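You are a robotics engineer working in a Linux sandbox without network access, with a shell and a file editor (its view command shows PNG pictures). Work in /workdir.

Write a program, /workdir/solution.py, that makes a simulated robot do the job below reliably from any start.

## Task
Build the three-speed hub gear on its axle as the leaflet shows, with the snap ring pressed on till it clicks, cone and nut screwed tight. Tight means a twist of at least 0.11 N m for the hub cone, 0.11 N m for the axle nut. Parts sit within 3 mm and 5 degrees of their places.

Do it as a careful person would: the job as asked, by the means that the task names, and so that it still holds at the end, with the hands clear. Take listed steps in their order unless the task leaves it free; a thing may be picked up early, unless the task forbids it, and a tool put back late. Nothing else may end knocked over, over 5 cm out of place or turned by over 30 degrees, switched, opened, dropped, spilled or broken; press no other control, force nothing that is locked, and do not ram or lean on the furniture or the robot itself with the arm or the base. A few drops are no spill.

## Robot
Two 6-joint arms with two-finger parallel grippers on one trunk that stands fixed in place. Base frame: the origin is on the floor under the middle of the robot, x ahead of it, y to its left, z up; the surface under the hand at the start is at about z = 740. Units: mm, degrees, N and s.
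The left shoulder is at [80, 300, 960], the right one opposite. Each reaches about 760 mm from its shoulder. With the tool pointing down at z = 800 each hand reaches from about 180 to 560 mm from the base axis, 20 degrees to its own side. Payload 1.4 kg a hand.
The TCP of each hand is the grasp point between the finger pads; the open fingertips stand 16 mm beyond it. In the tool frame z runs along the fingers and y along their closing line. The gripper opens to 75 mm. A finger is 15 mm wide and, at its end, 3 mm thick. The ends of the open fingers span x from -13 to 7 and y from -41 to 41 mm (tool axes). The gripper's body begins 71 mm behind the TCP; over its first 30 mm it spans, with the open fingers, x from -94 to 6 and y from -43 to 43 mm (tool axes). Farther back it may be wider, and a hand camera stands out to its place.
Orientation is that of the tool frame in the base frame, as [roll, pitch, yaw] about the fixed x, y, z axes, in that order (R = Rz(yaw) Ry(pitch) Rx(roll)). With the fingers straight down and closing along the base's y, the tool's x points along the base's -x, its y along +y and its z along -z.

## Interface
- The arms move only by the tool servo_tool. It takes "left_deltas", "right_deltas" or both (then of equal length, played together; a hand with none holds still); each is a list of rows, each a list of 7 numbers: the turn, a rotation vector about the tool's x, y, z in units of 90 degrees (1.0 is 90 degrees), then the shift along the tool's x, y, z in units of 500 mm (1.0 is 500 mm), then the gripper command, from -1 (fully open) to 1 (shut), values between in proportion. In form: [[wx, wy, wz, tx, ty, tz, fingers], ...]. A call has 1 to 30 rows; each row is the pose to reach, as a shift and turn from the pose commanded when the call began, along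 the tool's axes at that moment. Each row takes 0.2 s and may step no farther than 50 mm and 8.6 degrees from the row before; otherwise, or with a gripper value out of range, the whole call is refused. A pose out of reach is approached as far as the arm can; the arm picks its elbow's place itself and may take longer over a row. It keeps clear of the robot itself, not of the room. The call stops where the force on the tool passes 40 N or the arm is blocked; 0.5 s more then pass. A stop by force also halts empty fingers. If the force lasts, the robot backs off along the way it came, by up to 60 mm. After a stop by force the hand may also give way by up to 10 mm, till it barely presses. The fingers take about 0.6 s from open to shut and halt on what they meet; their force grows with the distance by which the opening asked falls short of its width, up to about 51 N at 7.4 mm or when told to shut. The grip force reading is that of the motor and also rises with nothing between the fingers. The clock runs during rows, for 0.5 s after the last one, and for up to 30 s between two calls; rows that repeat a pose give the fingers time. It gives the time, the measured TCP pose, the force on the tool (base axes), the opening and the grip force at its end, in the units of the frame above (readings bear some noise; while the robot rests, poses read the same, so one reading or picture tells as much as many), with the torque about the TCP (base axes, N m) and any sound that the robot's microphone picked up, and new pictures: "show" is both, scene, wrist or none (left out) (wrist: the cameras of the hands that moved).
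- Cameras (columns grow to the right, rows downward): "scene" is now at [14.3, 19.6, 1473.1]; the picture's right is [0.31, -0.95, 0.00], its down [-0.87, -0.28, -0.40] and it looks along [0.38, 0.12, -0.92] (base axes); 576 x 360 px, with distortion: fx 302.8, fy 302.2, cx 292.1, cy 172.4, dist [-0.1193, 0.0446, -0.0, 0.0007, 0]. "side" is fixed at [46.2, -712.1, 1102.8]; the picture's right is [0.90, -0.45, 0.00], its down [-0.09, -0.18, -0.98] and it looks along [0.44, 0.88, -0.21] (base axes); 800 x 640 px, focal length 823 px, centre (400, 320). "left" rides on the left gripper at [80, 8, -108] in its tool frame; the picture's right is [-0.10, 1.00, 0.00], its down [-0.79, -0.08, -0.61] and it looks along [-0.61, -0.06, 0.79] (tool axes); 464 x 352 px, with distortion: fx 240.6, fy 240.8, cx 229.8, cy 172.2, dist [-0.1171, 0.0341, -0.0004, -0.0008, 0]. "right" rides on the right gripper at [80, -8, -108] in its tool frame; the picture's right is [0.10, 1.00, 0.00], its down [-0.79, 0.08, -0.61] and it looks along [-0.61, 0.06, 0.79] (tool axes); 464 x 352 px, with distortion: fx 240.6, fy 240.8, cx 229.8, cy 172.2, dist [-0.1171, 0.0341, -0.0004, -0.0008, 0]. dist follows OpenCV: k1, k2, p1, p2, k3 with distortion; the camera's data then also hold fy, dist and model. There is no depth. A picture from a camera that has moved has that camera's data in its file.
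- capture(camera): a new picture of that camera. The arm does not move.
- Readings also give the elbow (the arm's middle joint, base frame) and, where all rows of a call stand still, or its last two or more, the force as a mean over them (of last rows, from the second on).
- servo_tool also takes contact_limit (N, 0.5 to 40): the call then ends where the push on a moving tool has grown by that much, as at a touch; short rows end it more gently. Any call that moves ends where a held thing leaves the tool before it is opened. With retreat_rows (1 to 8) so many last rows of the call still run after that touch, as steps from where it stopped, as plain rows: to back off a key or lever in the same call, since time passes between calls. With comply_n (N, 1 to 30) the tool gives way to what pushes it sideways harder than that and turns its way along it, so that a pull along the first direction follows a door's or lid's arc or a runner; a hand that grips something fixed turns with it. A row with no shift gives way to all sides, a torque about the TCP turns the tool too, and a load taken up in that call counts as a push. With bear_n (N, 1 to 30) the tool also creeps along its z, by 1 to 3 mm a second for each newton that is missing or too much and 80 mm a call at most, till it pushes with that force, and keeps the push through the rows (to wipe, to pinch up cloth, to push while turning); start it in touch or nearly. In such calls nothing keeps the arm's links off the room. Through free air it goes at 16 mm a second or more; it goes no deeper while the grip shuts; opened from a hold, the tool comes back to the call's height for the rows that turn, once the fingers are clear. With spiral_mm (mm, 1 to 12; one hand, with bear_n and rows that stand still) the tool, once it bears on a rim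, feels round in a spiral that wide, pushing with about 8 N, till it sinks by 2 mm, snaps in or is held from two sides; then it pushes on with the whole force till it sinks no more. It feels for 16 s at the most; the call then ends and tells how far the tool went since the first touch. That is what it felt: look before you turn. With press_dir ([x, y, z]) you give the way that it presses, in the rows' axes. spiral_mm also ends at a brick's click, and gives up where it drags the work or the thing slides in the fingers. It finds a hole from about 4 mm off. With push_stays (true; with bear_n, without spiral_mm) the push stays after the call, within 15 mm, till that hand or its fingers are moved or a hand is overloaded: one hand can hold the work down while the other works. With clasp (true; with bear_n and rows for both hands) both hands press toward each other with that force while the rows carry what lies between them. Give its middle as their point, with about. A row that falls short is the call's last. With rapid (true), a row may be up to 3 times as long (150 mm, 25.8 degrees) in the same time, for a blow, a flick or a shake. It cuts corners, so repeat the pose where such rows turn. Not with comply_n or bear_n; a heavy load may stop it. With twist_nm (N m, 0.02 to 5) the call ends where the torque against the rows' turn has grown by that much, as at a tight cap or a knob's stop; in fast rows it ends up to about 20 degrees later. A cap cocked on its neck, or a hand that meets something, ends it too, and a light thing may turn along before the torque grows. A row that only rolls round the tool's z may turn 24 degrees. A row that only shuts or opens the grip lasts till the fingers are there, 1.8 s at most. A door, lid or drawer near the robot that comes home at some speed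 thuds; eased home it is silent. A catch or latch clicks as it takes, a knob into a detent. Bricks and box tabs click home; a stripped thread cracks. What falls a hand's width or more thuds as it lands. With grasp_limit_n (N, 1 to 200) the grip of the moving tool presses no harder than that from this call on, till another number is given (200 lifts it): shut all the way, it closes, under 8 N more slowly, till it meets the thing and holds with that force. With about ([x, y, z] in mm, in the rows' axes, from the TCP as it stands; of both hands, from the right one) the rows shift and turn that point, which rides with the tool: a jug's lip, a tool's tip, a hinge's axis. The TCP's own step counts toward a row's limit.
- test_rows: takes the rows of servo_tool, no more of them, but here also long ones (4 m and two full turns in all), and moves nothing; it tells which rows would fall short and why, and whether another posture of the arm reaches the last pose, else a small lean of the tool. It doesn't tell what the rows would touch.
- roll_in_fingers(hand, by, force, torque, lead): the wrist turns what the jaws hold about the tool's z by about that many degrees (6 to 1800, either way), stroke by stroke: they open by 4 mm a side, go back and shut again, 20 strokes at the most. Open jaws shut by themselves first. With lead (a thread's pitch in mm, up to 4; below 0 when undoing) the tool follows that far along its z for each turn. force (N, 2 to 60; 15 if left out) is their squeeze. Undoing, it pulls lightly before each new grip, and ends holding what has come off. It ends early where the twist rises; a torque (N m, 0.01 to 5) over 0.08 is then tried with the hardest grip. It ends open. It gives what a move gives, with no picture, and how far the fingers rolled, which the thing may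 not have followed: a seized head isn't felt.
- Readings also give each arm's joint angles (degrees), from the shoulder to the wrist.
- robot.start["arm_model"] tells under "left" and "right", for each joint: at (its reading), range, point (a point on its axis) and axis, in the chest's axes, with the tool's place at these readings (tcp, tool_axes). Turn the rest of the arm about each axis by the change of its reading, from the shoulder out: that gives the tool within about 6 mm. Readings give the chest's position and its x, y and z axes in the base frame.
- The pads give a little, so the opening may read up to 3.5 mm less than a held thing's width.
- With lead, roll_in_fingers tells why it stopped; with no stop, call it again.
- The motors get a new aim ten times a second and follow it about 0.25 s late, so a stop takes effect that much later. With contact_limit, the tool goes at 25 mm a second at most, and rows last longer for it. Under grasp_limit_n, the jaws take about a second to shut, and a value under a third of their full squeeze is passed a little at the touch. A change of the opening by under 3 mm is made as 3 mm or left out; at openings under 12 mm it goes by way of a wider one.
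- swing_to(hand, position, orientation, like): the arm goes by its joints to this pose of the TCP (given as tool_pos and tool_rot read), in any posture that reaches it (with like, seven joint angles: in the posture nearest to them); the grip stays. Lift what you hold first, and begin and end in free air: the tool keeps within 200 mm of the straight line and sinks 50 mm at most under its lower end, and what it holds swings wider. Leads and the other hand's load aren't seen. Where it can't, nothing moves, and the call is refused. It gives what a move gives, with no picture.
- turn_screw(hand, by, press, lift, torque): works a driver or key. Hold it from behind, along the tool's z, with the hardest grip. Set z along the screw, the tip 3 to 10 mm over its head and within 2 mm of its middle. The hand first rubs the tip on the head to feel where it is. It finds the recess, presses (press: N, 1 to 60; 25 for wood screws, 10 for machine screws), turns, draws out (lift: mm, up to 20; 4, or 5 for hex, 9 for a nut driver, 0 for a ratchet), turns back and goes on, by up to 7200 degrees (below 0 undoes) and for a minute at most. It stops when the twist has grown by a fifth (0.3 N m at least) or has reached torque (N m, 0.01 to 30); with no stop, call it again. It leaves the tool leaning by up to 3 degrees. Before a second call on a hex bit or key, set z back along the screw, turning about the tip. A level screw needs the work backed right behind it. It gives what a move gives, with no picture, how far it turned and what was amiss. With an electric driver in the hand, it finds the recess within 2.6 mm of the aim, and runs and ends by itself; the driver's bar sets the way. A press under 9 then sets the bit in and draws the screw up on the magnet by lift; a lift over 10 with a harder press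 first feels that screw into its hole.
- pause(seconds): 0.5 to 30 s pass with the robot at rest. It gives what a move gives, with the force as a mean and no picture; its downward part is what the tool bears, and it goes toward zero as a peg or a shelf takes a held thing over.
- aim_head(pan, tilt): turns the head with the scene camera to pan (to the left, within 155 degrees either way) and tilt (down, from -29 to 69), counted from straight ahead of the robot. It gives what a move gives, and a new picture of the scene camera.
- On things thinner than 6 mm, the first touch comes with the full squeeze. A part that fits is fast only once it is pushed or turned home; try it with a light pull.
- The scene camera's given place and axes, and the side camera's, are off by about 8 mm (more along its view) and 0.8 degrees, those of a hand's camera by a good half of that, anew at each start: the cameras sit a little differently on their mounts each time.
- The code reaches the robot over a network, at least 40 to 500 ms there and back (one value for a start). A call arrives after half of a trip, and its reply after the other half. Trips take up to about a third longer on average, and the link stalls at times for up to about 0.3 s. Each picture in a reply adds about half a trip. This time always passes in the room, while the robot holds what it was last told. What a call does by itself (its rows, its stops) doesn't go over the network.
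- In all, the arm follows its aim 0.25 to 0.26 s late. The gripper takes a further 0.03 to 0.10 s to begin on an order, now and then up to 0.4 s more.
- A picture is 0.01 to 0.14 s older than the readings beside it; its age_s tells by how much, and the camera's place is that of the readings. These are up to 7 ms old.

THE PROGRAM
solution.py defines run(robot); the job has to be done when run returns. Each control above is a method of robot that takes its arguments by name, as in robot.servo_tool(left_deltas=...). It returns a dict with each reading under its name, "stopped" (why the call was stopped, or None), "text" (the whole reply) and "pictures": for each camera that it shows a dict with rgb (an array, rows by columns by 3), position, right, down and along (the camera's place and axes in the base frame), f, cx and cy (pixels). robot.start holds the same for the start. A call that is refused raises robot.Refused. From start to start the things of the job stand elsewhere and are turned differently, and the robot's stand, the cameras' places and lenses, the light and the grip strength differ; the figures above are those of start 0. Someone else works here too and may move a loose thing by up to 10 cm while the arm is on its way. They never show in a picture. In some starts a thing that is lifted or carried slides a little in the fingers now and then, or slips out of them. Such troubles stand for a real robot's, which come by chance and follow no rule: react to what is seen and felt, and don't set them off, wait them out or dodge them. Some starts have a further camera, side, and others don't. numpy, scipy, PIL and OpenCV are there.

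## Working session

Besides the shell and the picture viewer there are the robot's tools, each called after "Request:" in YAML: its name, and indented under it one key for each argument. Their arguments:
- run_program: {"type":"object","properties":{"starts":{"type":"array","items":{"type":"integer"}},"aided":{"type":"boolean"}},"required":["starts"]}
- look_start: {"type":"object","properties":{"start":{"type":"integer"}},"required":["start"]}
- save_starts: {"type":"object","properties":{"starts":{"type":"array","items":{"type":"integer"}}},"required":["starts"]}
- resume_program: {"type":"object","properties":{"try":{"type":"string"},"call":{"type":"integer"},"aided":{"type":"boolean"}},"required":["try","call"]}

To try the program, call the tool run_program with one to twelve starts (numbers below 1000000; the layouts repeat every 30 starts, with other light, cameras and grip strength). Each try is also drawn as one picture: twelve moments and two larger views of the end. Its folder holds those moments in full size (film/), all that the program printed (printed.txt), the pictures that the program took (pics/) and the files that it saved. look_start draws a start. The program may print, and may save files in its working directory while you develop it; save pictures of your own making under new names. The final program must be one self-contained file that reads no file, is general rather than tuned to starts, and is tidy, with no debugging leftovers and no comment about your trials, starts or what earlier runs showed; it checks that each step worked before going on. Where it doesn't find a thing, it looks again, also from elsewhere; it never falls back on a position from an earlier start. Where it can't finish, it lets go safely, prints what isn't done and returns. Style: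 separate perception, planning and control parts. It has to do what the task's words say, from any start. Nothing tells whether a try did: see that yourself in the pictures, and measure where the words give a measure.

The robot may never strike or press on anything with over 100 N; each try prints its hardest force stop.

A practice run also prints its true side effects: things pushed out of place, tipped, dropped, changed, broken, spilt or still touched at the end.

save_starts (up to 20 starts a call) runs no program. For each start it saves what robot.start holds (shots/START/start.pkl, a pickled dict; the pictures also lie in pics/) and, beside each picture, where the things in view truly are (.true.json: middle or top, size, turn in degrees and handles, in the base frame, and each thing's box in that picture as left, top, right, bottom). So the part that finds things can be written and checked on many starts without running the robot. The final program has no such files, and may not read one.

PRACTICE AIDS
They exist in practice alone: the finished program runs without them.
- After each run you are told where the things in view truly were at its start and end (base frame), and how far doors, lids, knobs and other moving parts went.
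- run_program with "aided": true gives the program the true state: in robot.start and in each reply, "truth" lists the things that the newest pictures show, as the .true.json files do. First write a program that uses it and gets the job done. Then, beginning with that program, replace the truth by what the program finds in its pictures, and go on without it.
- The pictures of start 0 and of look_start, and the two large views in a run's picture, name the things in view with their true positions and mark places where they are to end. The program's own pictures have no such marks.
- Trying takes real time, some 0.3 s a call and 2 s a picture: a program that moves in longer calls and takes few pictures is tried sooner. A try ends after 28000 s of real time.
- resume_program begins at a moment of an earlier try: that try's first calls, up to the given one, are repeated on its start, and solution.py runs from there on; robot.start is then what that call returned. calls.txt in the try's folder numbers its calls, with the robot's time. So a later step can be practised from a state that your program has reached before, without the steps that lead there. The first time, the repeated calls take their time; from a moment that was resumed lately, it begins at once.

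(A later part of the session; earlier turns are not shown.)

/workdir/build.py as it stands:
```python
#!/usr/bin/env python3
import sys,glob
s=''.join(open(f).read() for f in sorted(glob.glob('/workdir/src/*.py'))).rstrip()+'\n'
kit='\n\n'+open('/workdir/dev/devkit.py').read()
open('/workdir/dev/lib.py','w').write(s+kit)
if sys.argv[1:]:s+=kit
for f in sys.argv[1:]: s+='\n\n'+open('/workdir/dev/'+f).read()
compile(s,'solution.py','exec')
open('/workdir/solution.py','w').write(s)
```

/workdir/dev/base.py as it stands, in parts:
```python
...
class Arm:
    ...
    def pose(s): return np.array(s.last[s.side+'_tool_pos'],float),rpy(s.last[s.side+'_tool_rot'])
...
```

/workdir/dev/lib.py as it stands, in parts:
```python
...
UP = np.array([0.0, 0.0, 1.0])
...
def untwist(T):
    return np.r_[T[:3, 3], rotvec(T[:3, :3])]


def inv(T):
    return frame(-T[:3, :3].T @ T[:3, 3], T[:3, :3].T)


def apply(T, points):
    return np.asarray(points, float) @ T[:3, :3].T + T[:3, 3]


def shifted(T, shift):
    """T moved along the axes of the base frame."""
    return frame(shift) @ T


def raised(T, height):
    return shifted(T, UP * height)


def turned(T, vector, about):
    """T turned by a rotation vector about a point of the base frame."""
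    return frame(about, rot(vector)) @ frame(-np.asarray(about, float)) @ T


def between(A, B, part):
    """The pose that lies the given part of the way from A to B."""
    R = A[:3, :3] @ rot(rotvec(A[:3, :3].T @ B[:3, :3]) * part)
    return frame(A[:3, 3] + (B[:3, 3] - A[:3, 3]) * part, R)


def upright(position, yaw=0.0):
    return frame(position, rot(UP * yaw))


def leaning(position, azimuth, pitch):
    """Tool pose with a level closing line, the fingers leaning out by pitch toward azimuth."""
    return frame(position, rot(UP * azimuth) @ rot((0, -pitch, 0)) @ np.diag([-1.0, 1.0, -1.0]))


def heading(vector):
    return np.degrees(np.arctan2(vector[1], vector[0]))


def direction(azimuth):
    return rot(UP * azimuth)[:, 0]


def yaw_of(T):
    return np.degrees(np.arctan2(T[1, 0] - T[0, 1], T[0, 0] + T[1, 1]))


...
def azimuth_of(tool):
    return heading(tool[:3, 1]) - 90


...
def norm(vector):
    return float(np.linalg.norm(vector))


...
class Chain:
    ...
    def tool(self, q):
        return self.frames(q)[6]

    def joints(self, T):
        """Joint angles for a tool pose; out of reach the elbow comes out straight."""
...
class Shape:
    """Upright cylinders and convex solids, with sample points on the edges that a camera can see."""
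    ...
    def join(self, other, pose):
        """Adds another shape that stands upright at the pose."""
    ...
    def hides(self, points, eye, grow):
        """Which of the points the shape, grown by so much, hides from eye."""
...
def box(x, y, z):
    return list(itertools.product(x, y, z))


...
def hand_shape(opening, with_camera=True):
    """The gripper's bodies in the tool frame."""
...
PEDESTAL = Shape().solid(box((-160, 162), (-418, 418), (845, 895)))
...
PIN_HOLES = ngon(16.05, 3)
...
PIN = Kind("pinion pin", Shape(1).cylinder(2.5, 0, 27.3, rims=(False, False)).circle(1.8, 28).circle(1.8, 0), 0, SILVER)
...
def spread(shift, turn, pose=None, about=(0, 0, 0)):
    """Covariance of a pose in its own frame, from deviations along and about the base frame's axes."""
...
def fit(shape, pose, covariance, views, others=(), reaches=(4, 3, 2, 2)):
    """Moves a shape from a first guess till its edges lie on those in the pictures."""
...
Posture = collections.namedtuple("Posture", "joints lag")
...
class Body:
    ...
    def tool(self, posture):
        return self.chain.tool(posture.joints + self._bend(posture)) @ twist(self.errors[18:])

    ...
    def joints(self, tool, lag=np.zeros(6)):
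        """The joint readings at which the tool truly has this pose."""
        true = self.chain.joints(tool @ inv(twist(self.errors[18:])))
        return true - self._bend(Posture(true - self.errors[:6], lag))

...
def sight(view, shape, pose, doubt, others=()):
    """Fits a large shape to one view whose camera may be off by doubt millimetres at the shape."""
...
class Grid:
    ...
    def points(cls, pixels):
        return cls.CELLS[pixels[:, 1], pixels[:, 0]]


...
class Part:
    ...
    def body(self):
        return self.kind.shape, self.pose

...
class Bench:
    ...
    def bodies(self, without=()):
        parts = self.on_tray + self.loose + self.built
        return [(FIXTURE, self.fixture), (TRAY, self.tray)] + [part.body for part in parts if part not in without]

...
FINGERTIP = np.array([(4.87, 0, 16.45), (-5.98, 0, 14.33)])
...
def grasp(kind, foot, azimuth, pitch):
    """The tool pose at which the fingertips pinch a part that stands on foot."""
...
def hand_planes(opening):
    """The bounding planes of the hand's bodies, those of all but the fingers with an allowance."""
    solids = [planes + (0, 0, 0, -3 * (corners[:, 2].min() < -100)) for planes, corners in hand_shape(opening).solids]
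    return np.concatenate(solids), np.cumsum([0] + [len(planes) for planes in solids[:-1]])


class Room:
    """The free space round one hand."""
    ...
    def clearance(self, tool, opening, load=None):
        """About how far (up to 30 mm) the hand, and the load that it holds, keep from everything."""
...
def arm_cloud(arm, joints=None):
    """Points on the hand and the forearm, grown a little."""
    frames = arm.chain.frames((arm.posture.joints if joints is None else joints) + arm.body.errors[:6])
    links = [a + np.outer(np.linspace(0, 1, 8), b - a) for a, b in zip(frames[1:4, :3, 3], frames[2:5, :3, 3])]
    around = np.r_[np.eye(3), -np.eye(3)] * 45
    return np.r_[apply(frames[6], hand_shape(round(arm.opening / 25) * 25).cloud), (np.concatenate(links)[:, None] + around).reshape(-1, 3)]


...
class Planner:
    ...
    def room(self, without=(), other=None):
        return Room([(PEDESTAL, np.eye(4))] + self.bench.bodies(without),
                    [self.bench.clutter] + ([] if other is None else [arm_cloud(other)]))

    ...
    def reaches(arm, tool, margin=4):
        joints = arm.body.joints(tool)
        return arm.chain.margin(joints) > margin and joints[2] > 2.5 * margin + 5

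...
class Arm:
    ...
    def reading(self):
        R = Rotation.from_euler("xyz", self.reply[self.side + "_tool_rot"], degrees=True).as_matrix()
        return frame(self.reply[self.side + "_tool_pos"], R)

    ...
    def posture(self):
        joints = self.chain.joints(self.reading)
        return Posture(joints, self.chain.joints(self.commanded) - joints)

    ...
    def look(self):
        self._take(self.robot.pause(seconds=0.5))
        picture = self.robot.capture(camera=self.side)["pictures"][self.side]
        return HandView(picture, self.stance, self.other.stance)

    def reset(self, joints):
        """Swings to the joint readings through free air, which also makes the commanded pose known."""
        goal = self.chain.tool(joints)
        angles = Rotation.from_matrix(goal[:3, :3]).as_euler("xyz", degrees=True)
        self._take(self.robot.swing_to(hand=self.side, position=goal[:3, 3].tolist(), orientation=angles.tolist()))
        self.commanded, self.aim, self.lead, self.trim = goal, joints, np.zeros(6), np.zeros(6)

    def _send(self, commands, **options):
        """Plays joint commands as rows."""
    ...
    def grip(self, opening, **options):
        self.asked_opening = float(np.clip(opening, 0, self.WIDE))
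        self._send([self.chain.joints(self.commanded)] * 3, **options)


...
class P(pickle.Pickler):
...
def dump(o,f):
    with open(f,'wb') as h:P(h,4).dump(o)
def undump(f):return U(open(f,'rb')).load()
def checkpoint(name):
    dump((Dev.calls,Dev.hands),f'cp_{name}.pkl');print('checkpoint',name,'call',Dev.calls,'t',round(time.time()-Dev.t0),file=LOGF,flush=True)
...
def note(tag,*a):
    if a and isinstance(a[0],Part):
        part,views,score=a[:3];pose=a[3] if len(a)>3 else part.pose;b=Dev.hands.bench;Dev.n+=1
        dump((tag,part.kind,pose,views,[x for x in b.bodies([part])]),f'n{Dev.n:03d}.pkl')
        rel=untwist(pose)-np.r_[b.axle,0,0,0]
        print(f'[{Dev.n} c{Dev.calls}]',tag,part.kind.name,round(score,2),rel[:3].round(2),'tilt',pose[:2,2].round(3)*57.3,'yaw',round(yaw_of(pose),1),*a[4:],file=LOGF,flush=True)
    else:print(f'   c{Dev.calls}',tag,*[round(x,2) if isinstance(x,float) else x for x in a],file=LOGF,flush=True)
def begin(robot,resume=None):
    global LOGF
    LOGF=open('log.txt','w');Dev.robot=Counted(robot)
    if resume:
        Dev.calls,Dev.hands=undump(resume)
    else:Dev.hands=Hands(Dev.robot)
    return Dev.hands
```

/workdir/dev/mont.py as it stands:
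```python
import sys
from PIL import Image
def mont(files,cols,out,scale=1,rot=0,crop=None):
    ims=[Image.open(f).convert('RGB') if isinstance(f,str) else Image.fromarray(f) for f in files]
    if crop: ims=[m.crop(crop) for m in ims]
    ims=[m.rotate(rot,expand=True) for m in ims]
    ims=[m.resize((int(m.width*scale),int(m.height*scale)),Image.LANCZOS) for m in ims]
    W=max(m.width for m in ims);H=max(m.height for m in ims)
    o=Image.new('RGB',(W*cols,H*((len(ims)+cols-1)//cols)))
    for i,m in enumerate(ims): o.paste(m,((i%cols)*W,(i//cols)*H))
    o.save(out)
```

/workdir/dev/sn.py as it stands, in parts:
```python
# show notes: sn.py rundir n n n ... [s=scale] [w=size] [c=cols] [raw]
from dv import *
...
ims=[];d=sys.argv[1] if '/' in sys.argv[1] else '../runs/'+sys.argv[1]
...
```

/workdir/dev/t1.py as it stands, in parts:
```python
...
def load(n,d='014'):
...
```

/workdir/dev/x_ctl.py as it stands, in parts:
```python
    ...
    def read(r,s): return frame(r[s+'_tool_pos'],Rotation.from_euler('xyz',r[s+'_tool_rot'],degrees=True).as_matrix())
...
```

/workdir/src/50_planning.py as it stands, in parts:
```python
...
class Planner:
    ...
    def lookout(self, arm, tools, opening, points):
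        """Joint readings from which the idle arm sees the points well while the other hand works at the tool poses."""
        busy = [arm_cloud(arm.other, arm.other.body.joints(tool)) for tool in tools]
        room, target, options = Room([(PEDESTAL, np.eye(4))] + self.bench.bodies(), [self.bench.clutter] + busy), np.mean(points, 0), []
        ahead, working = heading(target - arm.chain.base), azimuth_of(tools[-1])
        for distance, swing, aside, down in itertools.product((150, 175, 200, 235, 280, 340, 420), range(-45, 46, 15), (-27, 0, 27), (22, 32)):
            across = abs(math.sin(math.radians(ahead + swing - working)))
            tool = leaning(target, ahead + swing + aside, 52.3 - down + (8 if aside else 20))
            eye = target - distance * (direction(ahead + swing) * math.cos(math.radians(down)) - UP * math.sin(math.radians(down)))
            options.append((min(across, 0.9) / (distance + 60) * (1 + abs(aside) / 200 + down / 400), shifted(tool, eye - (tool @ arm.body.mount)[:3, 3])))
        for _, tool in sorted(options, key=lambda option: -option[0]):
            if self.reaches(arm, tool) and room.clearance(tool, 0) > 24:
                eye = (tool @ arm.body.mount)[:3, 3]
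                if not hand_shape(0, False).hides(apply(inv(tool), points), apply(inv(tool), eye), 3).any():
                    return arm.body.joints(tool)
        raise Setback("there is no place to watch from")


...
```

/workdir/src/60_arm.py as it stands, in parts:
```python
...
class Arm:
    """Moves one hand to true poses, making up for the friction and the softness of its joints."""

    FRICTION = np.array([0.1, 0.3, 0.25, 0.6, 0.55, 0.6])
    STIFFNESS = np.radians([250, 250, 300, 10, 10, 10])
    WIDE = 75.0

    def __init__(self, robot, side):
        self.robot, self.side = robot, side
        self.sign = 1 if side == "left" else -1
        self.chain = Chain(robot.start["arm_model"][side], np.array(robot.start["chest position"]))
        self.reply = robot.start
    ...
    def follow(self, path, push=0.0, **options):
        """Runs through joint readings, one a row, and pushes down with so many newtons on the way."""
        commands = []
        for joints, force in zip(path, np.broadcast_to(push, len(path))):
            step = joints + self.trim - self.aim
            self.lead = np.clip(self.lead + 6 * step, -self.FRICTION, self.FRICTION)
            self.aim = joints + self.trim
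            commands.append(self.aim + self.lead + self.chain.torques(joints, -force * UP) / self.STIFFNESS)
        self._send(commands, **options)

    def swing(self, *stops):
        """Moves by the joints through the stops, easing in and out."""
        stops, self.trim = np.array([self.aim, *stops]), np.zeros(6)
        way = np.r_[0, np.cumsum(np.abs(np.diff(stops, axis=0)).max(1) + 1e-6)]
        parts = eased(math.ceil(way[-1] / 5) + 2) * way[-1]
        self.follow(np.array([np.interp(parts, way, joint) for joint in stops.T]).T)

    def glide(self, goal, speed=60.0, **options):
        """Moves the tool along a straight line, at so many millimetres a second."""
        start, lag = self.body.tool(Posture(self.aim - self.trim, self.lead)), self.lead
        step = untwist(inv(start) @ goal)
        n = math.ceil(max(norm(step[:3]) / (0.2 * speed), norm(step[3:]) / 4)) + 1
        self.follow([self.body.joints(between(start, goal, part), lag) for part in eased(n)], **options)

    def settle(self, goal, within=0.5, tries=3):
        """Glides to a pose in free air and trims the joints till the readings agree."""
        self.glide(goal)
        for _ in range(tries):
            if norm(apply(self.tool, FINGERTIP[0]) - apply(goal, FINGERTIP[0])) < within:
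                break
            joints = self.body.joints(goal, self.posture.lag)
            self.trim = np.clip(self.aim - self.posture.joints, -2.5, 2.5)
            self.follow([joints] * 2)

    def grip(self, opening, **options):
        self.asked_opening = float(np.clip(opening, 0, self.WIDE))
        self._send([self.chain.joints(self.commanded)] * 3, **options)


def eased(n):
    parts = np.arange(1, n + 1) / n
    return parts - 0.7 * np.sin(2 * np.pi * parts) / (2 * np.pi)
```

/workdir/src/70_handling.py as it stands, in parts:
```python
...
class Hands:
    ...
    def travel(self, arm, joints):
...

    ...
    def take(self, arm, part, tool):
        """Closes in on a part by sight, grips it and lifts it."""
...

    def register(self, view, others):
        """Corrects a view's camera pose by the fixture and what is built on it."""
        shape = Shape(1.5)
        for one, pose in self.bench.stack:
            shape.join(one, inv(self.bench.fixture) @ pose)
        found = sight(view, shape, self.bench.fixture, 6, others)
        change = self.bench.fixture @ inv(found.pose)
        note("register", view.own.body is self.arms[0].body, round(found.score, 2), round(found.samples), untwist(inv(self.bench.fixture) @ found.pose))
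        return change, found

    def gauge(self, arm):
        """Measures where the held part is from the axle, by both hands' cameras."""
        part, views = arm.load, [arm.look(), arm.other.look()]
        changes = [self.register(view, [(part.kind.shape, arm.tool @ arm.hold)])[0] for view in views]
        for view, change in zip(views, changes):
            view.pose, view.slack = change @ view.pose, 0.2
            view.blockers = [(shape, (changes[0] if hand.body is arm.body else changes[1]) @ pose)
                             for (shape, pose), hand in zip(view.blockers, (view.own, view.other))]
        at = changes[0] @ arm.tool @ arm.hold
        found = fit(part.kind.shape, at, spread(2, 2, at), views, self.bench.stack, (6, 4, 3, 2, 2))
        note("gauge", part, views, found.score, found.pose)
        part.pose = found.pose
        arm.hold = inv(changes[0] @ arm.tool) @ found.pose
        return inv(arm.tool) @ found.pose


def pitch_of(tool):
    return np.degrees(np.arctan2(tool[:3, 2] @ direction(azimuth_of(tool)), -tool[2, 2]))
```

```bash
cd /workdir; cat > dev/x3.py <<'E'
def run(robot):
    h=begin(robot);arm=h.arms[0];L=[]
    q=arm.chain.joints(leaning([500,150,900],-19,44));arm.reset(q);arm.grip(0)
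    def go(tag,qs,**o):
        arm._send(list(qs),**o);L.append((tag,qs[-1].copy(),arm.posture.joints,arm.reading[:3,3].copy(),arm.commanded[:3,3].copy(),arm.reply['clock'],arm.reply['left_wrist_force']))
    for i in range(12):go('h1',[q])
    for i in range(8):go('h5',[q]*5)
    for i in range(12):go('tiny',[q+np.eye(6)[0]*.001*(i%2)])
    for j,st in((0,.04),(2,.06),(1,.08),(3,.15),(4,.15)):
        for sg in(1,-1):
            for i in range(10):
                q1=q+np.eye(6)[j]*st*sg;go(f'j{j}',[(q+q1)/2,q1]);q=q1
    T=arm.chain.tool(q)
    for i in range(20):
        go('z1',[arm.chain.joints(raised(T,-k/3)) for k in(1,2,3)]);T=raised(T,-1)
    for i in range(10):
        go('z3',[arm.chain.joints(raised(T,-k*.5)) for k in range(1,7)]);T=raised(T,-3)
    for i in range(10):
        go('z3c',[arm.chain.joints(raised(T,-3))],contact_limit=30);T=raised(T,-3)
    pickle.dump(L,open('L.pkl','wb'))
E
./build.py x3.py
```

```text
(no output)
```

Request:
run_program:
  starts: [0]

```text
start 0: the program ran to its end; ended at 210 s after 174 calls; force stops 0; side effects: none; picture: runs/017_start0/film.png
truly, at the start (base frame, mm): planet cage middle [369.0, 134.0, 749.0], turned -79.0 degrees; pinion pin middle [384.0, -37.0, 764.0], turned -88.0 degrees; planet pinion middle [455.0, 141.0, 745.0], turned 22.0 degrees; pinion pin middle [385.0, -77.0, 764.0], turned -88.0 degrees; planet pinion middle [498.0, 298.0, 745.0], turned 144.0 degrees; pinion pin middle [387.0, -117.0, 764.0], turned -88.0 degrees; planet pinion middle [307.0, 232.0, 745.0], turned 96.0 degrees; cage plate middle [441.0, -50.0, 762.0], turned -48.0 degrees; sliding clutch middle [444.0, 341.0, 749.0], turned 67.0 degrees; gear ring middle [308.0, 426.0, 760.0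], turned -89.0 degrees; clutch spring middle [626.0, -198.0, 749.0], turned -124.0 degrees; pawl middle [251.0, -50.0, 747.0], turned -121.0 degrees; pawl middle [488.0, 14.0, 742.0], turned 155.0 degrees; ball ring middle [590.0, 136.0, 750.0], turned -142.0 degrees; sprocket driver middle [613.0, 18.0, 754.0], turned 65.0 degrees; sprocket middle [464.0, -134.0, 762.0], turned -78.0 degrees
truly, at the end (base frame, mm): planet cage middle [369.0, 134.0, 749.0], turned -79.0 degrees; pinion pin middle [384.0, -37.0, 764.0], turned -88.0 degrees; planet pinion middle [455.0, 141.0, 745.0], turned 22.0 degrees; pinion pin middle [385.0, -77.0, 764.0], turned -88.0 degrees; planet pinion middle [498.0, 298.0, 745.0], turned 144.0 degrees; pinion pin middle [387.0, -117.0, 764.0], turned -88.0 degrees; planet pinion middle [307.0, 232.0, 745.0], turned 96.0 degrees; cage plate middle [441.0, -50.0, 762.0], turned -48.0 degrees; sliding clutch middle [444.0, 341.0, 749.0], turned 67.0 degrees; gear ring middle [308.0, 426.0, 760.0], turned -89.0 degrees; clutch spring middle [626.0, -198.0, 749.0], turned -124.0 degrees; pawl middle [251.0, -50.0, 747.0], turned -121.0 degrees; pawl middle [488.0, 14.0, 742.0], turned 155.0 degrees; ball ring middle [590.0, 136.0, 750.0], turned -142.0 degrees; sprocket driver middle [613.0, 18.0, 754.0], turned 65.0 degrees; sprocket middle [464.0, -134.0, 762.0], turned -78.0 degrees
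```

```bash
cd /workdir/dev; cat > /tmp/a.py <<'E'
import pickle,numpy as np
np.set_printoptions(precision=2,suppress=True,linewidth=200)
L=pickle.load(open('../runs/017_start0/L.pkl','rb'))
import itertools
for tag,g in itertools.groupby(L,lambda l:l[0]):
    g=list(g);lag=np.array([l[1]-l[2] for l in g]);e=np.array([l[3]-l[4] for l in g])
    print(tag,'lag',lag.mean(0),'sd',lag.std(0),'pos',e.mean(0),'sd',e.std(0),'dsd',np.diff(e,axis=0).std(0))
    if tag[0]=='j':print('   ',lag[:,int(tag[1])])
    if tag in('h1',):print(e.T)
    if tag in('z1','z3'):print(lag[:,1:4].T)
E
python3 /tmp/a.py
```

```text
h1 lag [ 0.   -0.19  0.24 -0.87 -0.14 -0.36] sd [0.01 0.02 0.04 0.04 0.   0.  ] pos [-1.92  0.5  -1.95] sd [0.13 0.   0.18] dsd [0.05 0.   0.05]
[[-2.1 -2.1 -2.  -2.  -2.  -1.9 -1.9 -1.9 -1.9 -1.8 -1.7 -1.7]
 [ 0.5  0.5  0.5  0.5  0.5  0.5  0.5  0.5  0.5  0.5  0.5  0.5]
 [-2.3 -2.2 -2.1 -2.1 -2.  -1.9 -1.9 -1.8 -1.8 -1.8 -1.8 -1.7]]
h5 lag [ 0.02 -0.16  0.27 -0.82 -0.08 -0.29] sd [0.01 0.01 0.05 0.04 0.04 0.04] pos [-1.55  0.35 -1.4 ] sd [0.1  0.09 0.15] dsd [0.05 0.07 0.05]
tiny lag [ 0.04 -0.14  0.29 -0.77 -0.05 -0.26] sd [0.   0.02 0.03 0.05 0.   0.  ] pos [-1.32  0.2  -1.03] sd [0.04 0.   0.09] dsd [0.03 0.01 0.04]
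j0 lag [ 0.06 -0.05  0.05 -0.55 -0.04 -0.23] sd [0.07 0.05 0.17 0.18 0.06 0.07] pos [-1.77  0.18 -1.38] sd [0.29 0.47 0.37] dsd [0.24 0.59 0.17]
    [ 0.07  0.08  0.01  0.1  -0.03  0.    0.04  0.06  0.03  0.09  0.05  0.24  0.1   0.06  0.13  0.17 -0.02 -0.06 -0.01  0.05]
j2 lag [-0.05  0.02 -0.13  0.08 -0.05 -0.16] sd [0.04 0.04 0.22 0.13 0.03 0.03] pos [-0.29  0.5  -0.49] sd [1.25 0.65 1.3 ] dsd [0.73 0.61 0.93]
    [-0.34 -0.3  -0.34 -0.35 -0.57 -0.68 -0.04  0.13  0.18  0.06 -0.04 -0.11 -0.17 -0.17  0.03  0.09  0.04  0.   -0.05 -0.04]
j1 lag [-0.    0.01 -0.1   0.14 -0.04 -0.14] sd [0.05 0.28 0.27 0.07 0.03 0.03] pos [-0.01  0.02 -0.21] sd [0.92 0.55 0.74] dsd [0.44 0.48 0.49]
    [ 0.09  0.18  0.31  0.4   0.34  0.29  0.2   0.27  0.21  0.25  0.1  -0.04 -0.03 -0.11 -0.25 -0.3  -0.4  -0.48 -0.45 -0.38]
j3 lag [ 0.01 -0.14  0.1   0.16  0.   -0.13] sd [0.07 0.03 0.25 0.51 0.05 0.02] pos [ 0.93 -0.27 -0.07] sd [1.24 0.63 1.01] dsd [0.77 0.54 0.91]
    [ 0.36  0.46  0.62  0.75  0.57  0.53  0.66  0.65  0.81  0.62  0.29  0.09 -0.02 -0.16 -0.24 -0.53 -0.58 -0.72 -0.39 -0.6 ]
j4 lag [-0.03 -0.07 -0.03 -0.3   0.03 -0.14] sd [0.1  0.02 0.2  0.15 0.41 0.03] pos [-1.09  0.83 -1.46] sd [1.04 0.96 1.21] dsd [0.71 0.52 0.79]
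    [ 0.11  0.26  0.41  0.51  0.26  0.48  0.36  0.53  0.74  0.29 -0.   -0.14 -0.3  -0.39 -0.27 -0.42 -0.55 -0.73 -0.28 -0.32]
z1 lag [-0.01  0.19  0.14 -0.64 -0.33 -0.14] sd [0.06 0.1  0.13 0.11 0.04 0.03] pos [-1.42 -0.33  0.87] sd [0.53 0.43 0.5 ] dsd [0.6  0.56 0.61]
[[-0.01  0.1  -0.01  0.11  0.09  0.18  0.13  0.1   0.2   0.26  0.25  0.19  0.21  0.31  0.28  0.24  0.32  0.26  0.35  0.24]
 [ 0.4   0.08  0.23  0.18  0.17  0.28  0.26  0.33  0.34  0.07  0.02  0.07 -0.08 -0.01  0.08  0.11  0.02  0.05  0.14  0.14]
 [-0.49 -0.58 -0.62 -0.59 -0.46 -0.66 -0.79 -0.83 -0.84 -0.64 -0.57 -0.56 -0.43 -0.6  -0.77 -0.65 -0.64 -0.61 -0.79 -0.67]]
z3 lag [ 0.03  0.29 -0.   -0.63 -0.21 -0.1 ] sd [0.07 0.11 0.17 0.07 0.05 0.04] pos [-1.91 -0.14  0.77] sd [0.66 0.45 0.28] dsd [0.79 0.74 0.42]
[[ 0.12  0.35  0.4   0.41  0.19  0.18  0.16  0.33  0.41  0.36]
 [ 0.28 -0.07 -0.22 -0.05  0.18  0.17  0.11 -0.07 -0.19 -0.15]
 [-0.7  -0.68 -0.58 -0.66 -0.67 -0.65 -0.66 -0.66 -0.52 -0.51]]
z3c lag [-0.04  0.2  -0.11 -0.5  -0.2  -0.11] sd [0.04 0.13 0.09 0.11 0.03 0.03] pos [-2.    0.47 -0.26] sd [0.34 0.37 0.64] dsd [0.41 0.5  0.81]
```

```bash
cd /workdir
python3 - <<'E'
import re
p='src/60_arm.py';s=open(p).read()
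s=s.replace("FRICTION = np.array([0.1, 0.3, 0.25, 0.6, 0.55, 0.6])","FRICTION = np.array([0.04, 0.27, 0.03, 0.6, 0.45, 0.5])")
s=s.replace("self.lead + 6 * step","self.lead + 8 * step")
a=s.index("    def swing(");b=s.index("    def grip(")
s=s[:a]+'''    def swing(self, *stops):
        """Moves by the joints through the stops, easing in and out."""
        stops = np.array([self.aim - self.trim, *stops])
        self.trim = self.trim * (self.load is not None) * (0, 0, 0, 1, 0, 0)
        way = np.r_[0, np.cumsum(np.abs(np.diff(stops, axis=0)).max(1) + 1e-6)]
        parts = eased(math.ceil(way[-1] / 5) + 2) * way[-1]
        self.follow(np.array([np.interp(parts, way, joint) for joint in stops.T]).T)

    @property
    def goal(self):
        """The true pose that the tool was last sent to."""
        return self.body.tool(Posture(self.aim - self.trim, self.lead))

    def trace(self, poses, push=0.0, **options):
        """Runs through true tool poses, one a row."""
        self.follow([self.body.joints(pose, self.posture.lag) for pose in poses], push, **options)

    def glide(self, goal, speed=60.0, **options):
        """Moves the tool along a straight line, at so many millimetres a second."""
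        start = self.goal
        step = untwist(inv(start) @ goal)
        n = math.ceil(max(norm(step[:3]) / (0.2 * speed), norm(step[3:]) / 4)) + 1
        self.trace([between(start, goal, part) for part in eased(n)], **options)

    def learn(self, share=0.7):
        """Takes a share of what the joints fall short of their aim in free air into the trim."""
        change = share * (self.aim - self.trim - self.posture.joints)
        self.trim = np.clip(self.trim + change, -4, 4)

    def settle(self, goal, within=1.0, tries=2, speed=60.0):
        """Glides to a pose in free air and trims the joints till the readings agree."""
        self.glide(goal, speed)
        for _ in range(tries):
            if norm(apply(self.tool, FINGERTIP[0]) - apply(goal, FINGERTIP[0])) < within:
                break
            self.learn()
            self.trace([goal] * 2)

'''+s[b:]
open(p,'w').write(s)
E
grep -n "aim" src/*.py | grep -v "^src/60"
```

```text
src/50_planning.py:137:        room, start = self.room([arm.load], arm.other), arm.aim
src/70_handling.py:43:        if np.abs(arm.aim - arm.rest).max() > 3:
```

```bash
cd /workdir; ./build.py; cd dev; cat > /tmp/a.py <<'E'
import sys;sys.path.insert(0,'/workdir/dev')
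from dv import *
n,h=undump('../runs/015_start0/cp_cage.pkl');b=h.bench;L,arm=h.arms;P=h.planner
print(b.axle,L.chain.base,arm.chain.base,[(p.kind.name,p.pose[:3,3].round(0)) for p in b.loose])
cage=b.built[0];hole=apply(cage.pose,np.r_[PIN_HOLES[1],5]);tool=grasp(PIN,hole,-30,44)
tools=[raised(tool,z) for z in(40,0)];points=np.array([b.axle+UP*z for z in(30,60,100)])
busy=[arm_cloud(L,L.body.joints(t)) for t in tools];room=Room([(PEDESTAL,np.eye(4))]+b.bodies(),[b.clutter]+busy);target=points.mean(0)
ahead=heading(target-arm.chain.base)
for distance in(130,150,175,200,235):
  for down in(22,32):
    out=''
    for swing in(-15,0,15,30):
      for aside in(-30,0,30):
        tool=leaning(target,ahead+swing+aside,52.3-down+(8 if aside else 20));eye=target-distance*(direction(ahead+swing)*math.cos(math.radians(down))-UP*math.sin(math.radians(down)))
        tool=shifted(tool,eye-(tool@arm.body.mount)[:3,3])
        out+=f" {'R' if P.reaches(arm,tool) else '-'}{room.clearance(tool,0):3.0f}{'h' if hand_shape(0,False).hides(apply(inv(tool),points),apply(inv(tool),eye),3).any() else ' '}"
      out+=' |'
    print(distance,down,out)
E
python3 /tmp/a.py
```

```text
[456.84  74.9  740.  ] [ 60.1 299.8 960. ] [  60.1 -300.2  960. ] [('axle nut', array([368., 320., 740.])), ('gear ring', array([311., 426., 740.])), ('hub cone', array([512., 224., 740.])), ('planet pinion', array([498., 293., 740.])), ('sprocket driver', array([611.,  10., 740.])), ('planet pinion', array([307., 230., 740.])), ('clutch spring', array([ 619., -208.,  740.])), ('ball ring', array([590., 129., 740.])), ('planet pinion', array([454., 137., 740.])), ('sliding clutch', array([445., 337., 740.])), ('pawl', array([483.,   1., 743.])), ('pawl', array([247., -53., 740.]))]
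130 22  R-34  R-40  R-40  | R-29  R-40  R-38  | R-24  R-40  R-40  | R-19  R-40  R-40  |
130 32  R-35  R-40  R-40  | R-33  R-40  R-38  | R-29  R-40  R-38  | R-19  R-40  R-40  |
150 22  R-36  R-40  R-40  | R-33  R-40  R-39  | R-25  R-40  R-40  | R-14  R-40  R-38  |
150 32  R-36  R-40  R-38  | R-30  R-40  R-37  | R-22  R-40  R-39  | R-15  R-40  R-40  |
175 22  R-23  R-39  R-40  | R-21  R-32  R-40  | R-13  R-30  R-31  | R -3  R-30  R-24  |
175 32  R-29  R-40  R-40  | R-27  R-40  R-40  | R-20  R-40  R-40  | R-10  R-40  R-38  |
200 22  R-11  R-27  R-40  | R -9  R-19  R-28  | R -2  R-12  R-18  | R  9  R-11  R-11  |
200 32  R-22  R-40  R-39  | R-17  R-38  R-40  | R-10  R-33  R-33  | R  1  R-31  R-25  |
235 22  R  4  R -8  R-23  | R  7  R -0  R -8  | R 15  R 12  R  1  | R 25  R 15  R  8  |
235 32  R -7  R-28  R-36  | R -3  R-19  R-26  | R  5  R-13  R-16  | R 16  R -7  R -7  |
```

```bash
cd /workdir/dev; cat >> /tmp/a.py <<'E'
print()
distance,down,swing,aside=175,22,0,-30
tool=leaning(target,ahead+swing+aside,52.3-down+8);eye=target-distance*(direction(ahead+swing)*math.cos(math.radians(down))-UP*math.sin(math.radians(down)))
tool=shifted(tool,eye-(tool@arm.body.mount)[:3,3]);print(tool[:3,3]-b.axle,eye-b.axle)
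planes,starts=hand_planes(0);near=apply(inv(tool),room.points);g=np.maximum.reduceat(near@planes[:,:3].T+planes[:,3],starts,axis=1);i,j=np.unravel_index(g.argmin(),g.shape);print(room.points[i]-b.axle,near[i],j)
print(apply(tools[1],np.array(box((-94,6),(-45,45),(-130,-56))))-b.axle)
E
python3 /tmp/a.py | tail -11
```

```text
[  5.5  -75.53  98.45] [-117.9  -111.47  128.89]
[-12.04 -52.17 185.24] [-44.64  26.79 -75.34] 6
[[ -63.16  -15.46  239.63]
 [ -18.64  -41.16  186.4 ]
 [ -18.16   62.48  239.63]
 [  26.36   36.78  186.4 ]
 [-125.46   20.51  170.16]
 [ -80.94   -5.2   116.93]
 [ -80.46   98.45  170.16]
 [ -35.94   72.75  116.93]]
```

```bash
cd /workdir; python3 - <<'E'
p='src/50_planning.py';s=open(p).read()
s=s.replace("itertools.product((150, 175, 200, 235, 280, 340, 420), range(-45, 46, 15), (-27, 0, 27), (22, 32))","itertools.product((190, 210, 230, 255, 285, 330, 420), range(-60, 61, 15), (-30, 0, 30), (22, 32))")
s=s.replace("room.clearance(tool, 0) > 24","room.clearance(tool, 0) > 20")
open(p,'w').write(s)
p='src/70_handling.py';s=open(p).read()
a=s.index("    def register(");b=s.index("def pitch_of")
s=s[:a]+'''    def register(self, view, others):
        """The correction of a view's camera pose that the fixture and what is built on it call for."""
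        shape = Shape(1.5)
        for one, pose in self.bench.stack:
            shape.join(one, inv(self.bench.fixture) @ pose)
        found = sight(view, shape, self.bench.fixture, 6, others)
        return self.bench.fixture @ inv(found.pose)

    def watch(self, arm):
        """Views of the axle by both hands, placed by the fixture, and the correction for the working hand."""
        views = [arm.look(), arm.other.look()]
        held = [] if arm.load is None else [(arm.load.kind.shape, arm.tool @ arm.hold)]
        changes = [self.register(view, held) for view in views]
        for view, change in zip(views, changes):
            view.pose, view.slack = change @ view.pose, 0.2
            view.blockers = [(shape, changes[hand.body is not arm.body] @ pose)
                             for (shape, pose), hand in zip(view.blockers, (view.own, view.other))]
        return views, changes[0]

    def refit(self, part, views, others=(), shift=0.4, turn=3.0):
        """Refines where a part that sits on the axle stands and how it is turned."""
        others = [*others, *(body for body in self.bench.stack if body[1] is not part.pose)]
        found = fit(part.kind.shape, part.pose, spread(shift, (0.1, 0.1, turn)), views, others, (3, 2, 2))
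        note("refit", part, views, found.score, found.pose)
        part.pose = found.pose

    def gauge(self, arm, carrier=None):
        """Measures where the held part is from the axle; the hand's own error goes into its hold on the part."""
        part, (views, change) = arm.load, self.watch(arm)
        at = change @ arm.tool @ arm.hold
        if carrier is not None:
            self.refit(carrier, views, [(part.kind.shape, at)])
        found = fit(part.kind.shape, at, spread(2, 2, at), views, self.bench.stack, (6, 4, 3, 2, 2))
        note("gauge", part, views, found.score, found.pose)
        part.pose = found.pose
        arm.hold = inv(change @ arm.tool) @ found.pose
        return inv(arm.tool) @ found.pose


'''+s[b:]
open(p,'w').write(s)
E
cat > dev/x4.py <<'E'
def run(robot):
    h=begin(robot,'/workdir/runs/015_start0/cp_cage.pkl');b=h.bench;arm=h.arms[0];cage=b.built[0];arm.trim[:]=0
    arm.glide(raised(arm.tool,40));arm.grip(20)
    part=b.on_tray[0];seat=upright(apply(cage.pose,np.r_[PIN_HOLES[1],5]))
    way=h.planner.way(part,seat,0,45,[44]);note('way',way.arm.side,azimuth_of(way.pick),azimuth_of(way.place))
    h.take(arm,part,way.pick);b.on_tray.remove(part)
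    tool=grasp(PIN,seat[:3,3],yaw_of(cage.pose)+120-180,44);seat=upright(seat[:3,3],yaw_of(tool@arm.hold))
    h.travel(arm,arm.body.joints(raised(seat,45)@inv(arm.hold)))
    q=h.planner.lookout(arm.other,[raised(tool,z) for z in(45,0)],5,np.array([b.axle+UP*z for z in(30,60,100)]))
    h.travel(arm.other,q)
    for z in(28,18,18):
        hold=h.gauge(arm,cage);seat[:2,3]=apply(cage.pose,np.r_[PIN_HOLES[1],5])[:2];note('seat',seat[:3,3]-b.axle);arm.settle(raised(seat,z)@inv(hold),.7,1,20)
    h.gauge(arm,cage);checkpoint('pinover')
E
./build.py x4.py
```

```text
(no output)
```

Request:
resume_program:
  try: "015_start0"
  call: 160

```text
start 0: the program crashed; ended at 257 s after 20 calls; force stops 0; side effects: hub pin0 is still touched; picture: runs/018_start0/film.png
truly, at the start (base frame, mm): planet cage middle [369.0, 134.0, 749.0], turned -79.0 degrees; pinion pin middle [384.0, -37.0, 764.0], turned -88.0 degrees; planet pinion middle [455.0, 141.0, 745.0], turned 22.0 degrees; pinion pin middle [385.0, -77.0, 764.0], turned -88.0 degrees; planet pinion middle [498.0, 298.0, 745.0], turned 144.0 degrees; pinion pin middle [387.0, -117.0, 764.0], turned -88.0 degrees; planet pinion middle [307.0, 232.0, 745.0], turned 96.0 degrees; cage plate middle [441.0, -50.0, 762.0], turned -48.0 degrees; sliding clutch middle [444.0, 341.0, 749.0], turned 67.0 degrees; gear ring middle [308.0, 426.0, 760.0], turned -89.0 degrees; clutch spring middle [626.0, -198.0, 749.0], turned -124.0 degrees; pawl middle [251.0, -50.0, 747.0], turned -121.0 degrees; pawl middle [488.0, 14.0, 742.0], turned 155.0 degrees; ball ring middle [590.0, 136.0, 750.0], turned -142.0 degrees; sprocket driver middle [613.0, 18.0, 754.0], turned 65.0 degrees; sprocket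 middle [464.0, -134.0, 762.0], turned -78.0 degrees
truly, at the end (base frame, mm): planet cage middle [458.0, 80.0, 791.0], turned -79.0 degrees; pinion pin middle [384.0, -37.0, 806.0], turned -88.0 degrees; planet pinion middle [455.0, 141.0, 745.0], turned 22.0 degrees; pinion pin middle [385.0, -77.0, 764.0], turned -88.0 degrees; planet pinion middle [498.0, 298.0, 745.0], turned 144.0 degrees; pinion pin middle [387.0, -117.0, 764.0], turned -88.0 degrees; planet pinion middle [307.0, 232.0, 745.0], turned 96.0 degrees; cage plate middle [441.0, -50.0, 762.0], turned -48.0 degrees; sliding clutch middle [444.0, 341.0, 749.0], turned 67.0 degrees; gear ring middle [308.0, 426.0, 760.0], turned -89.0 degrees; clutch spring middle [626.0, -198.0, 749.0], turned -124.0 degrees; pawl middle [251.0, -50.0, 747.0], turned -121.0 degrees; pawl middle [488.0, 14.0, 742.0], turned 155.0 degrees; ball ring middle [590.0, 136.0, 750.0], turned -142.0 degrees; sprocket driver middle [613.0, 18.0, 754.0], turned 65.0 degrees; sprocket middle [464.0, -134.0, 762.0], turned -78.0 degrees
Traceback (most recent call last):
  File "solution.py", line 1620, in run
    h.travel(arm,arm.body.joints(raised(seat,45)@inv(arm.hold)))
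    ~~~~~~~~^^^^^^^^^^^^^^^^^^^^^^^^^^^^^^^^^^^^^^^^^^^^^^^^^^^^
  File "solution.py", line 1472, in travel
    arm.swing(*self.planner.route(arm, joints, load))
               ~~~~~~~~~~~~~~~~~~^^^^^^^^^^^^^^^^^^^
  File "solution.py", line 1253, in route
    raise Setback(f"the {arm.side} arm has no clear way")
<run_path>.Setback: the left arm has no clear way
```

```bash
cd /workdir; cat runs/018_start0/log.txt; sed -i 's/raised(seat,45)@inv(arm.hold)))/raised(seat,111)@inv(arm.hold)));arm.glide(raised(seat,45)@inv(arm.hold))/; s/b.on_tray.remove(part)/b.on_tray.remove(part);checkpoint("pintaken")/' dev/x4.py; ./build.py x4.py; cd dev; rm -f ../pics/a.png; python3 sn.py 018_start0 1 2 3 4 last s=5 w=400
```

```text
   c162 way left -46.89 -28.0
[1 c167] locate pinion pin 0.86 [ -78.74 -115.63    9.27] tilt [0.   0.06] yaw 1.1
[2 c171] locate pinion pin 0.81 [ -78.56 -115.47   10.05] tilt [0.06 0.06] yaw 1.1
[3 c176] locate pinion pin 0.84 [ -78.26 -115.52    9.82] tilt [0.11 0.11] yaw 1.1
   c177 gripped 3.9 5
[4 c180] held pinion pin 0.76 [ -76.69 -115.85   53.5 ] tilt [-0.52 -0.06] yaw 1.5
   c180 change [-0.06  0.26 -0.56  0.2  -0.29 -0.  ]
```

View /workdir/pics/a.png

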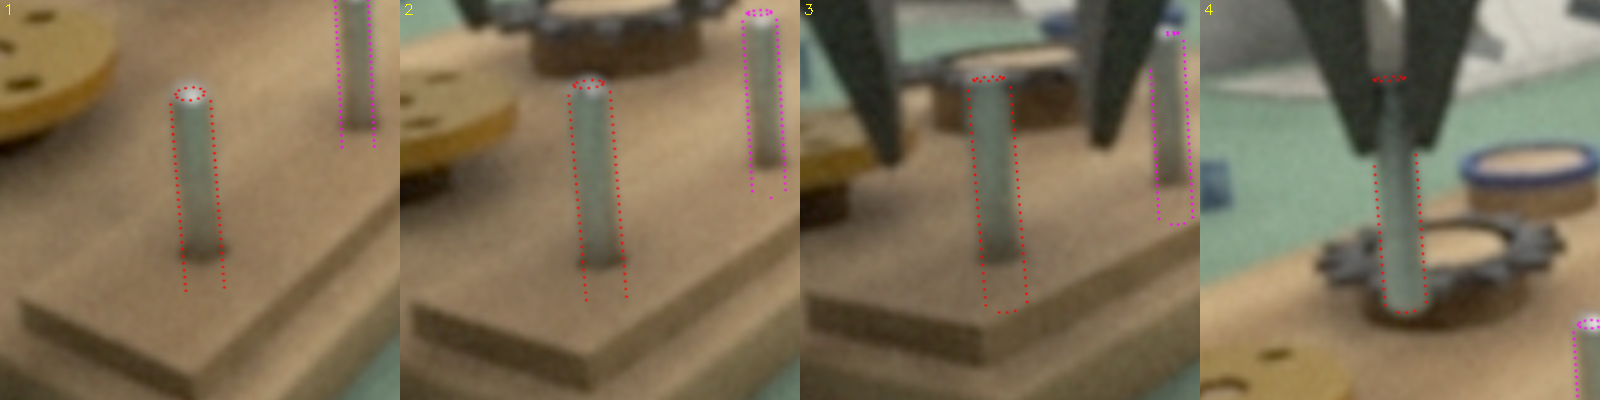

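Request:
resume_program:
  try: "015_start0"
  call: 160

```text
start 0: the program ran to its end; ended at 289 s after 45 calls; force stops 0; side effects: hub pin0 is still touched; picture: runs/019_start0/film.png
truly, at the start (base frame, mm): planet cage middle [369.0, 134.0, 749.0], turned -79.0 degrees; pinion pin middle [384.0, -37.0, 764.0], turned -88.0 degrees; planet pinion middle [455.0, 141.0, 745.0], turned 22.0 degrees; pinion pin middle [385.0, -77.0, 764.0], turned -88.0 degrees; planet pinion middle [498.0, 298.0, 745.0], turned 144.0 degrees; pinion pin middle [387.0, -117.0, 764.0], turned -88.0 degrees; planet pinion middle [307.0, 232.0, 745.0], turned 96.0 degrees; cage plate middle [441.0, -50.0, 762.0], turned -48.0 degrees; sliding clutch middle [444.0, 341.0, 749.0], turned 67.0 degrees; gear ring middle [308.0, 426.0, 760.0], turned -89.0 degrees; clutch spring middle [626.0, -198.0, 749.0], turned -124.0 degrees; pawl middle [251.0, -50.0, 747.0], turned -121.0 degrees; pawl middle [488.0, 14.0, 742.0], turned 155.0 degrees; ball ring middle [590.0, 136.0, 750.0], turned -142.0 degrees; sprocket driver middle [613.0, 18.0, 754.0], turned 65.0 degrees; sprocket middle [464.0, -134.0, 762.0], turned -78.0 degrees
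truly, at the end (base frame, mm): planet cage middle [458.0, 80.0, 791.0], turned -79.0 degrees; pinion pin middle [449.0, 85.0, 819.0], turned -72.0 degrees; planet pinion middle [455.0, 141.0, 745.0], turned 22.0 degrees; pinion pin middle [385.0, -77.0, 764.0], turned -88.0 degrees; planet pinion middle [498.0, 298.0, 745.0], turned 144.0 degrees; pinion pin middle [387.0, -117.0, 764.0], turned -88.0 degrees; planet pinion middle [307.0, 232.0, 745.0], turned 96.0 degrees; cage plate middle [441.0, -50.0, 762.0], turned -48.0 degrees; sliding clutch middle [444.0, 341.0, 749.0], turned 67.0 degrees; gear ring middle [308.0, 426.0, 760.0], turned -89.0 degrees; clutch spring middle [626.0, -198.0, 749.0], turned -124.0 degrees; pawl middle [251.0, -50.0, 747.0], turned -121.0 degrees; pawl middle [488.0, 14.0, 742.0], turned 155.0 degrees; ball ring middle [590.0, 136.0, 750.0], turned -142.0 degrees; sprocket driver middle [613.0, 18.0, 754.0], turned 65.0 degrees; sprocket middle [464.0, -134.0, 762.0], turned -78.0 degrees
```

```bash
cd /workdir; tail -n +8 runs/019_start0/log.txt; head -3 runs/019_start0/calls.txt | cut -c1-150; tail -2 runs/019_start0/calls.txt | cut -c1-150; cd dev; rm -f ../pics/a.png; python3 sn.py 019_start0 6 8 10 12 s=5 w=400
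```

```text
checkpoint pintaken call 180 t 9
[5 c187] refit planet cage 0.68 [ 0.49  0.12 41.5 ] tilt [ 0.11 -0.  ] yaw 29.4
[6 c187] gauge pinion pin 0.54 [-16.01   6.98  94.6 ] tilt [ 0.06 -0.69] yaw 18.5
   c187 seat [-13.32   8.29  46.6 ]
[7 c193] refit planet cage 0.67 [ 0.51  0.15 41.45] tilt [0.11 0.  ] yaw 29.3
[8 c193] gauge pinion pin 0.57 [-15.     7.28  73.96] tilt [-0.11 -0.46] yaw 18.4
   c193 seat [-13.28   8.33  46.6 ]
[9 c199] refit planet cage 0.68 [ 0.49  0.18 41.43] tilt [0.11 0.  ] yaw 29.3
[10 c199] gauge pinion pin 0.59 [-13.31   9.91  63.54] tilt [-0.11 -0.4 ] yaw 18.7
   c199 seat [-13.3    8.37  46.6 ]
[11 c205] refit planet cage 0.68 [ 0.5   0.2  41.39] tilt [0.06 0.  ] yaw 29.8
[12 c205] gauge pinion pin 0.52 [-14.05   8.55  63.8 ] tilt [-0.11 -0.17] yaw 18.5
checkpoint pinover call 205 t 22
1 1.1 s swing_to
2 2.3 s swing_to
3 4.4 s servo_tool
204 288.3 s pause
205 288.5 s capture
```

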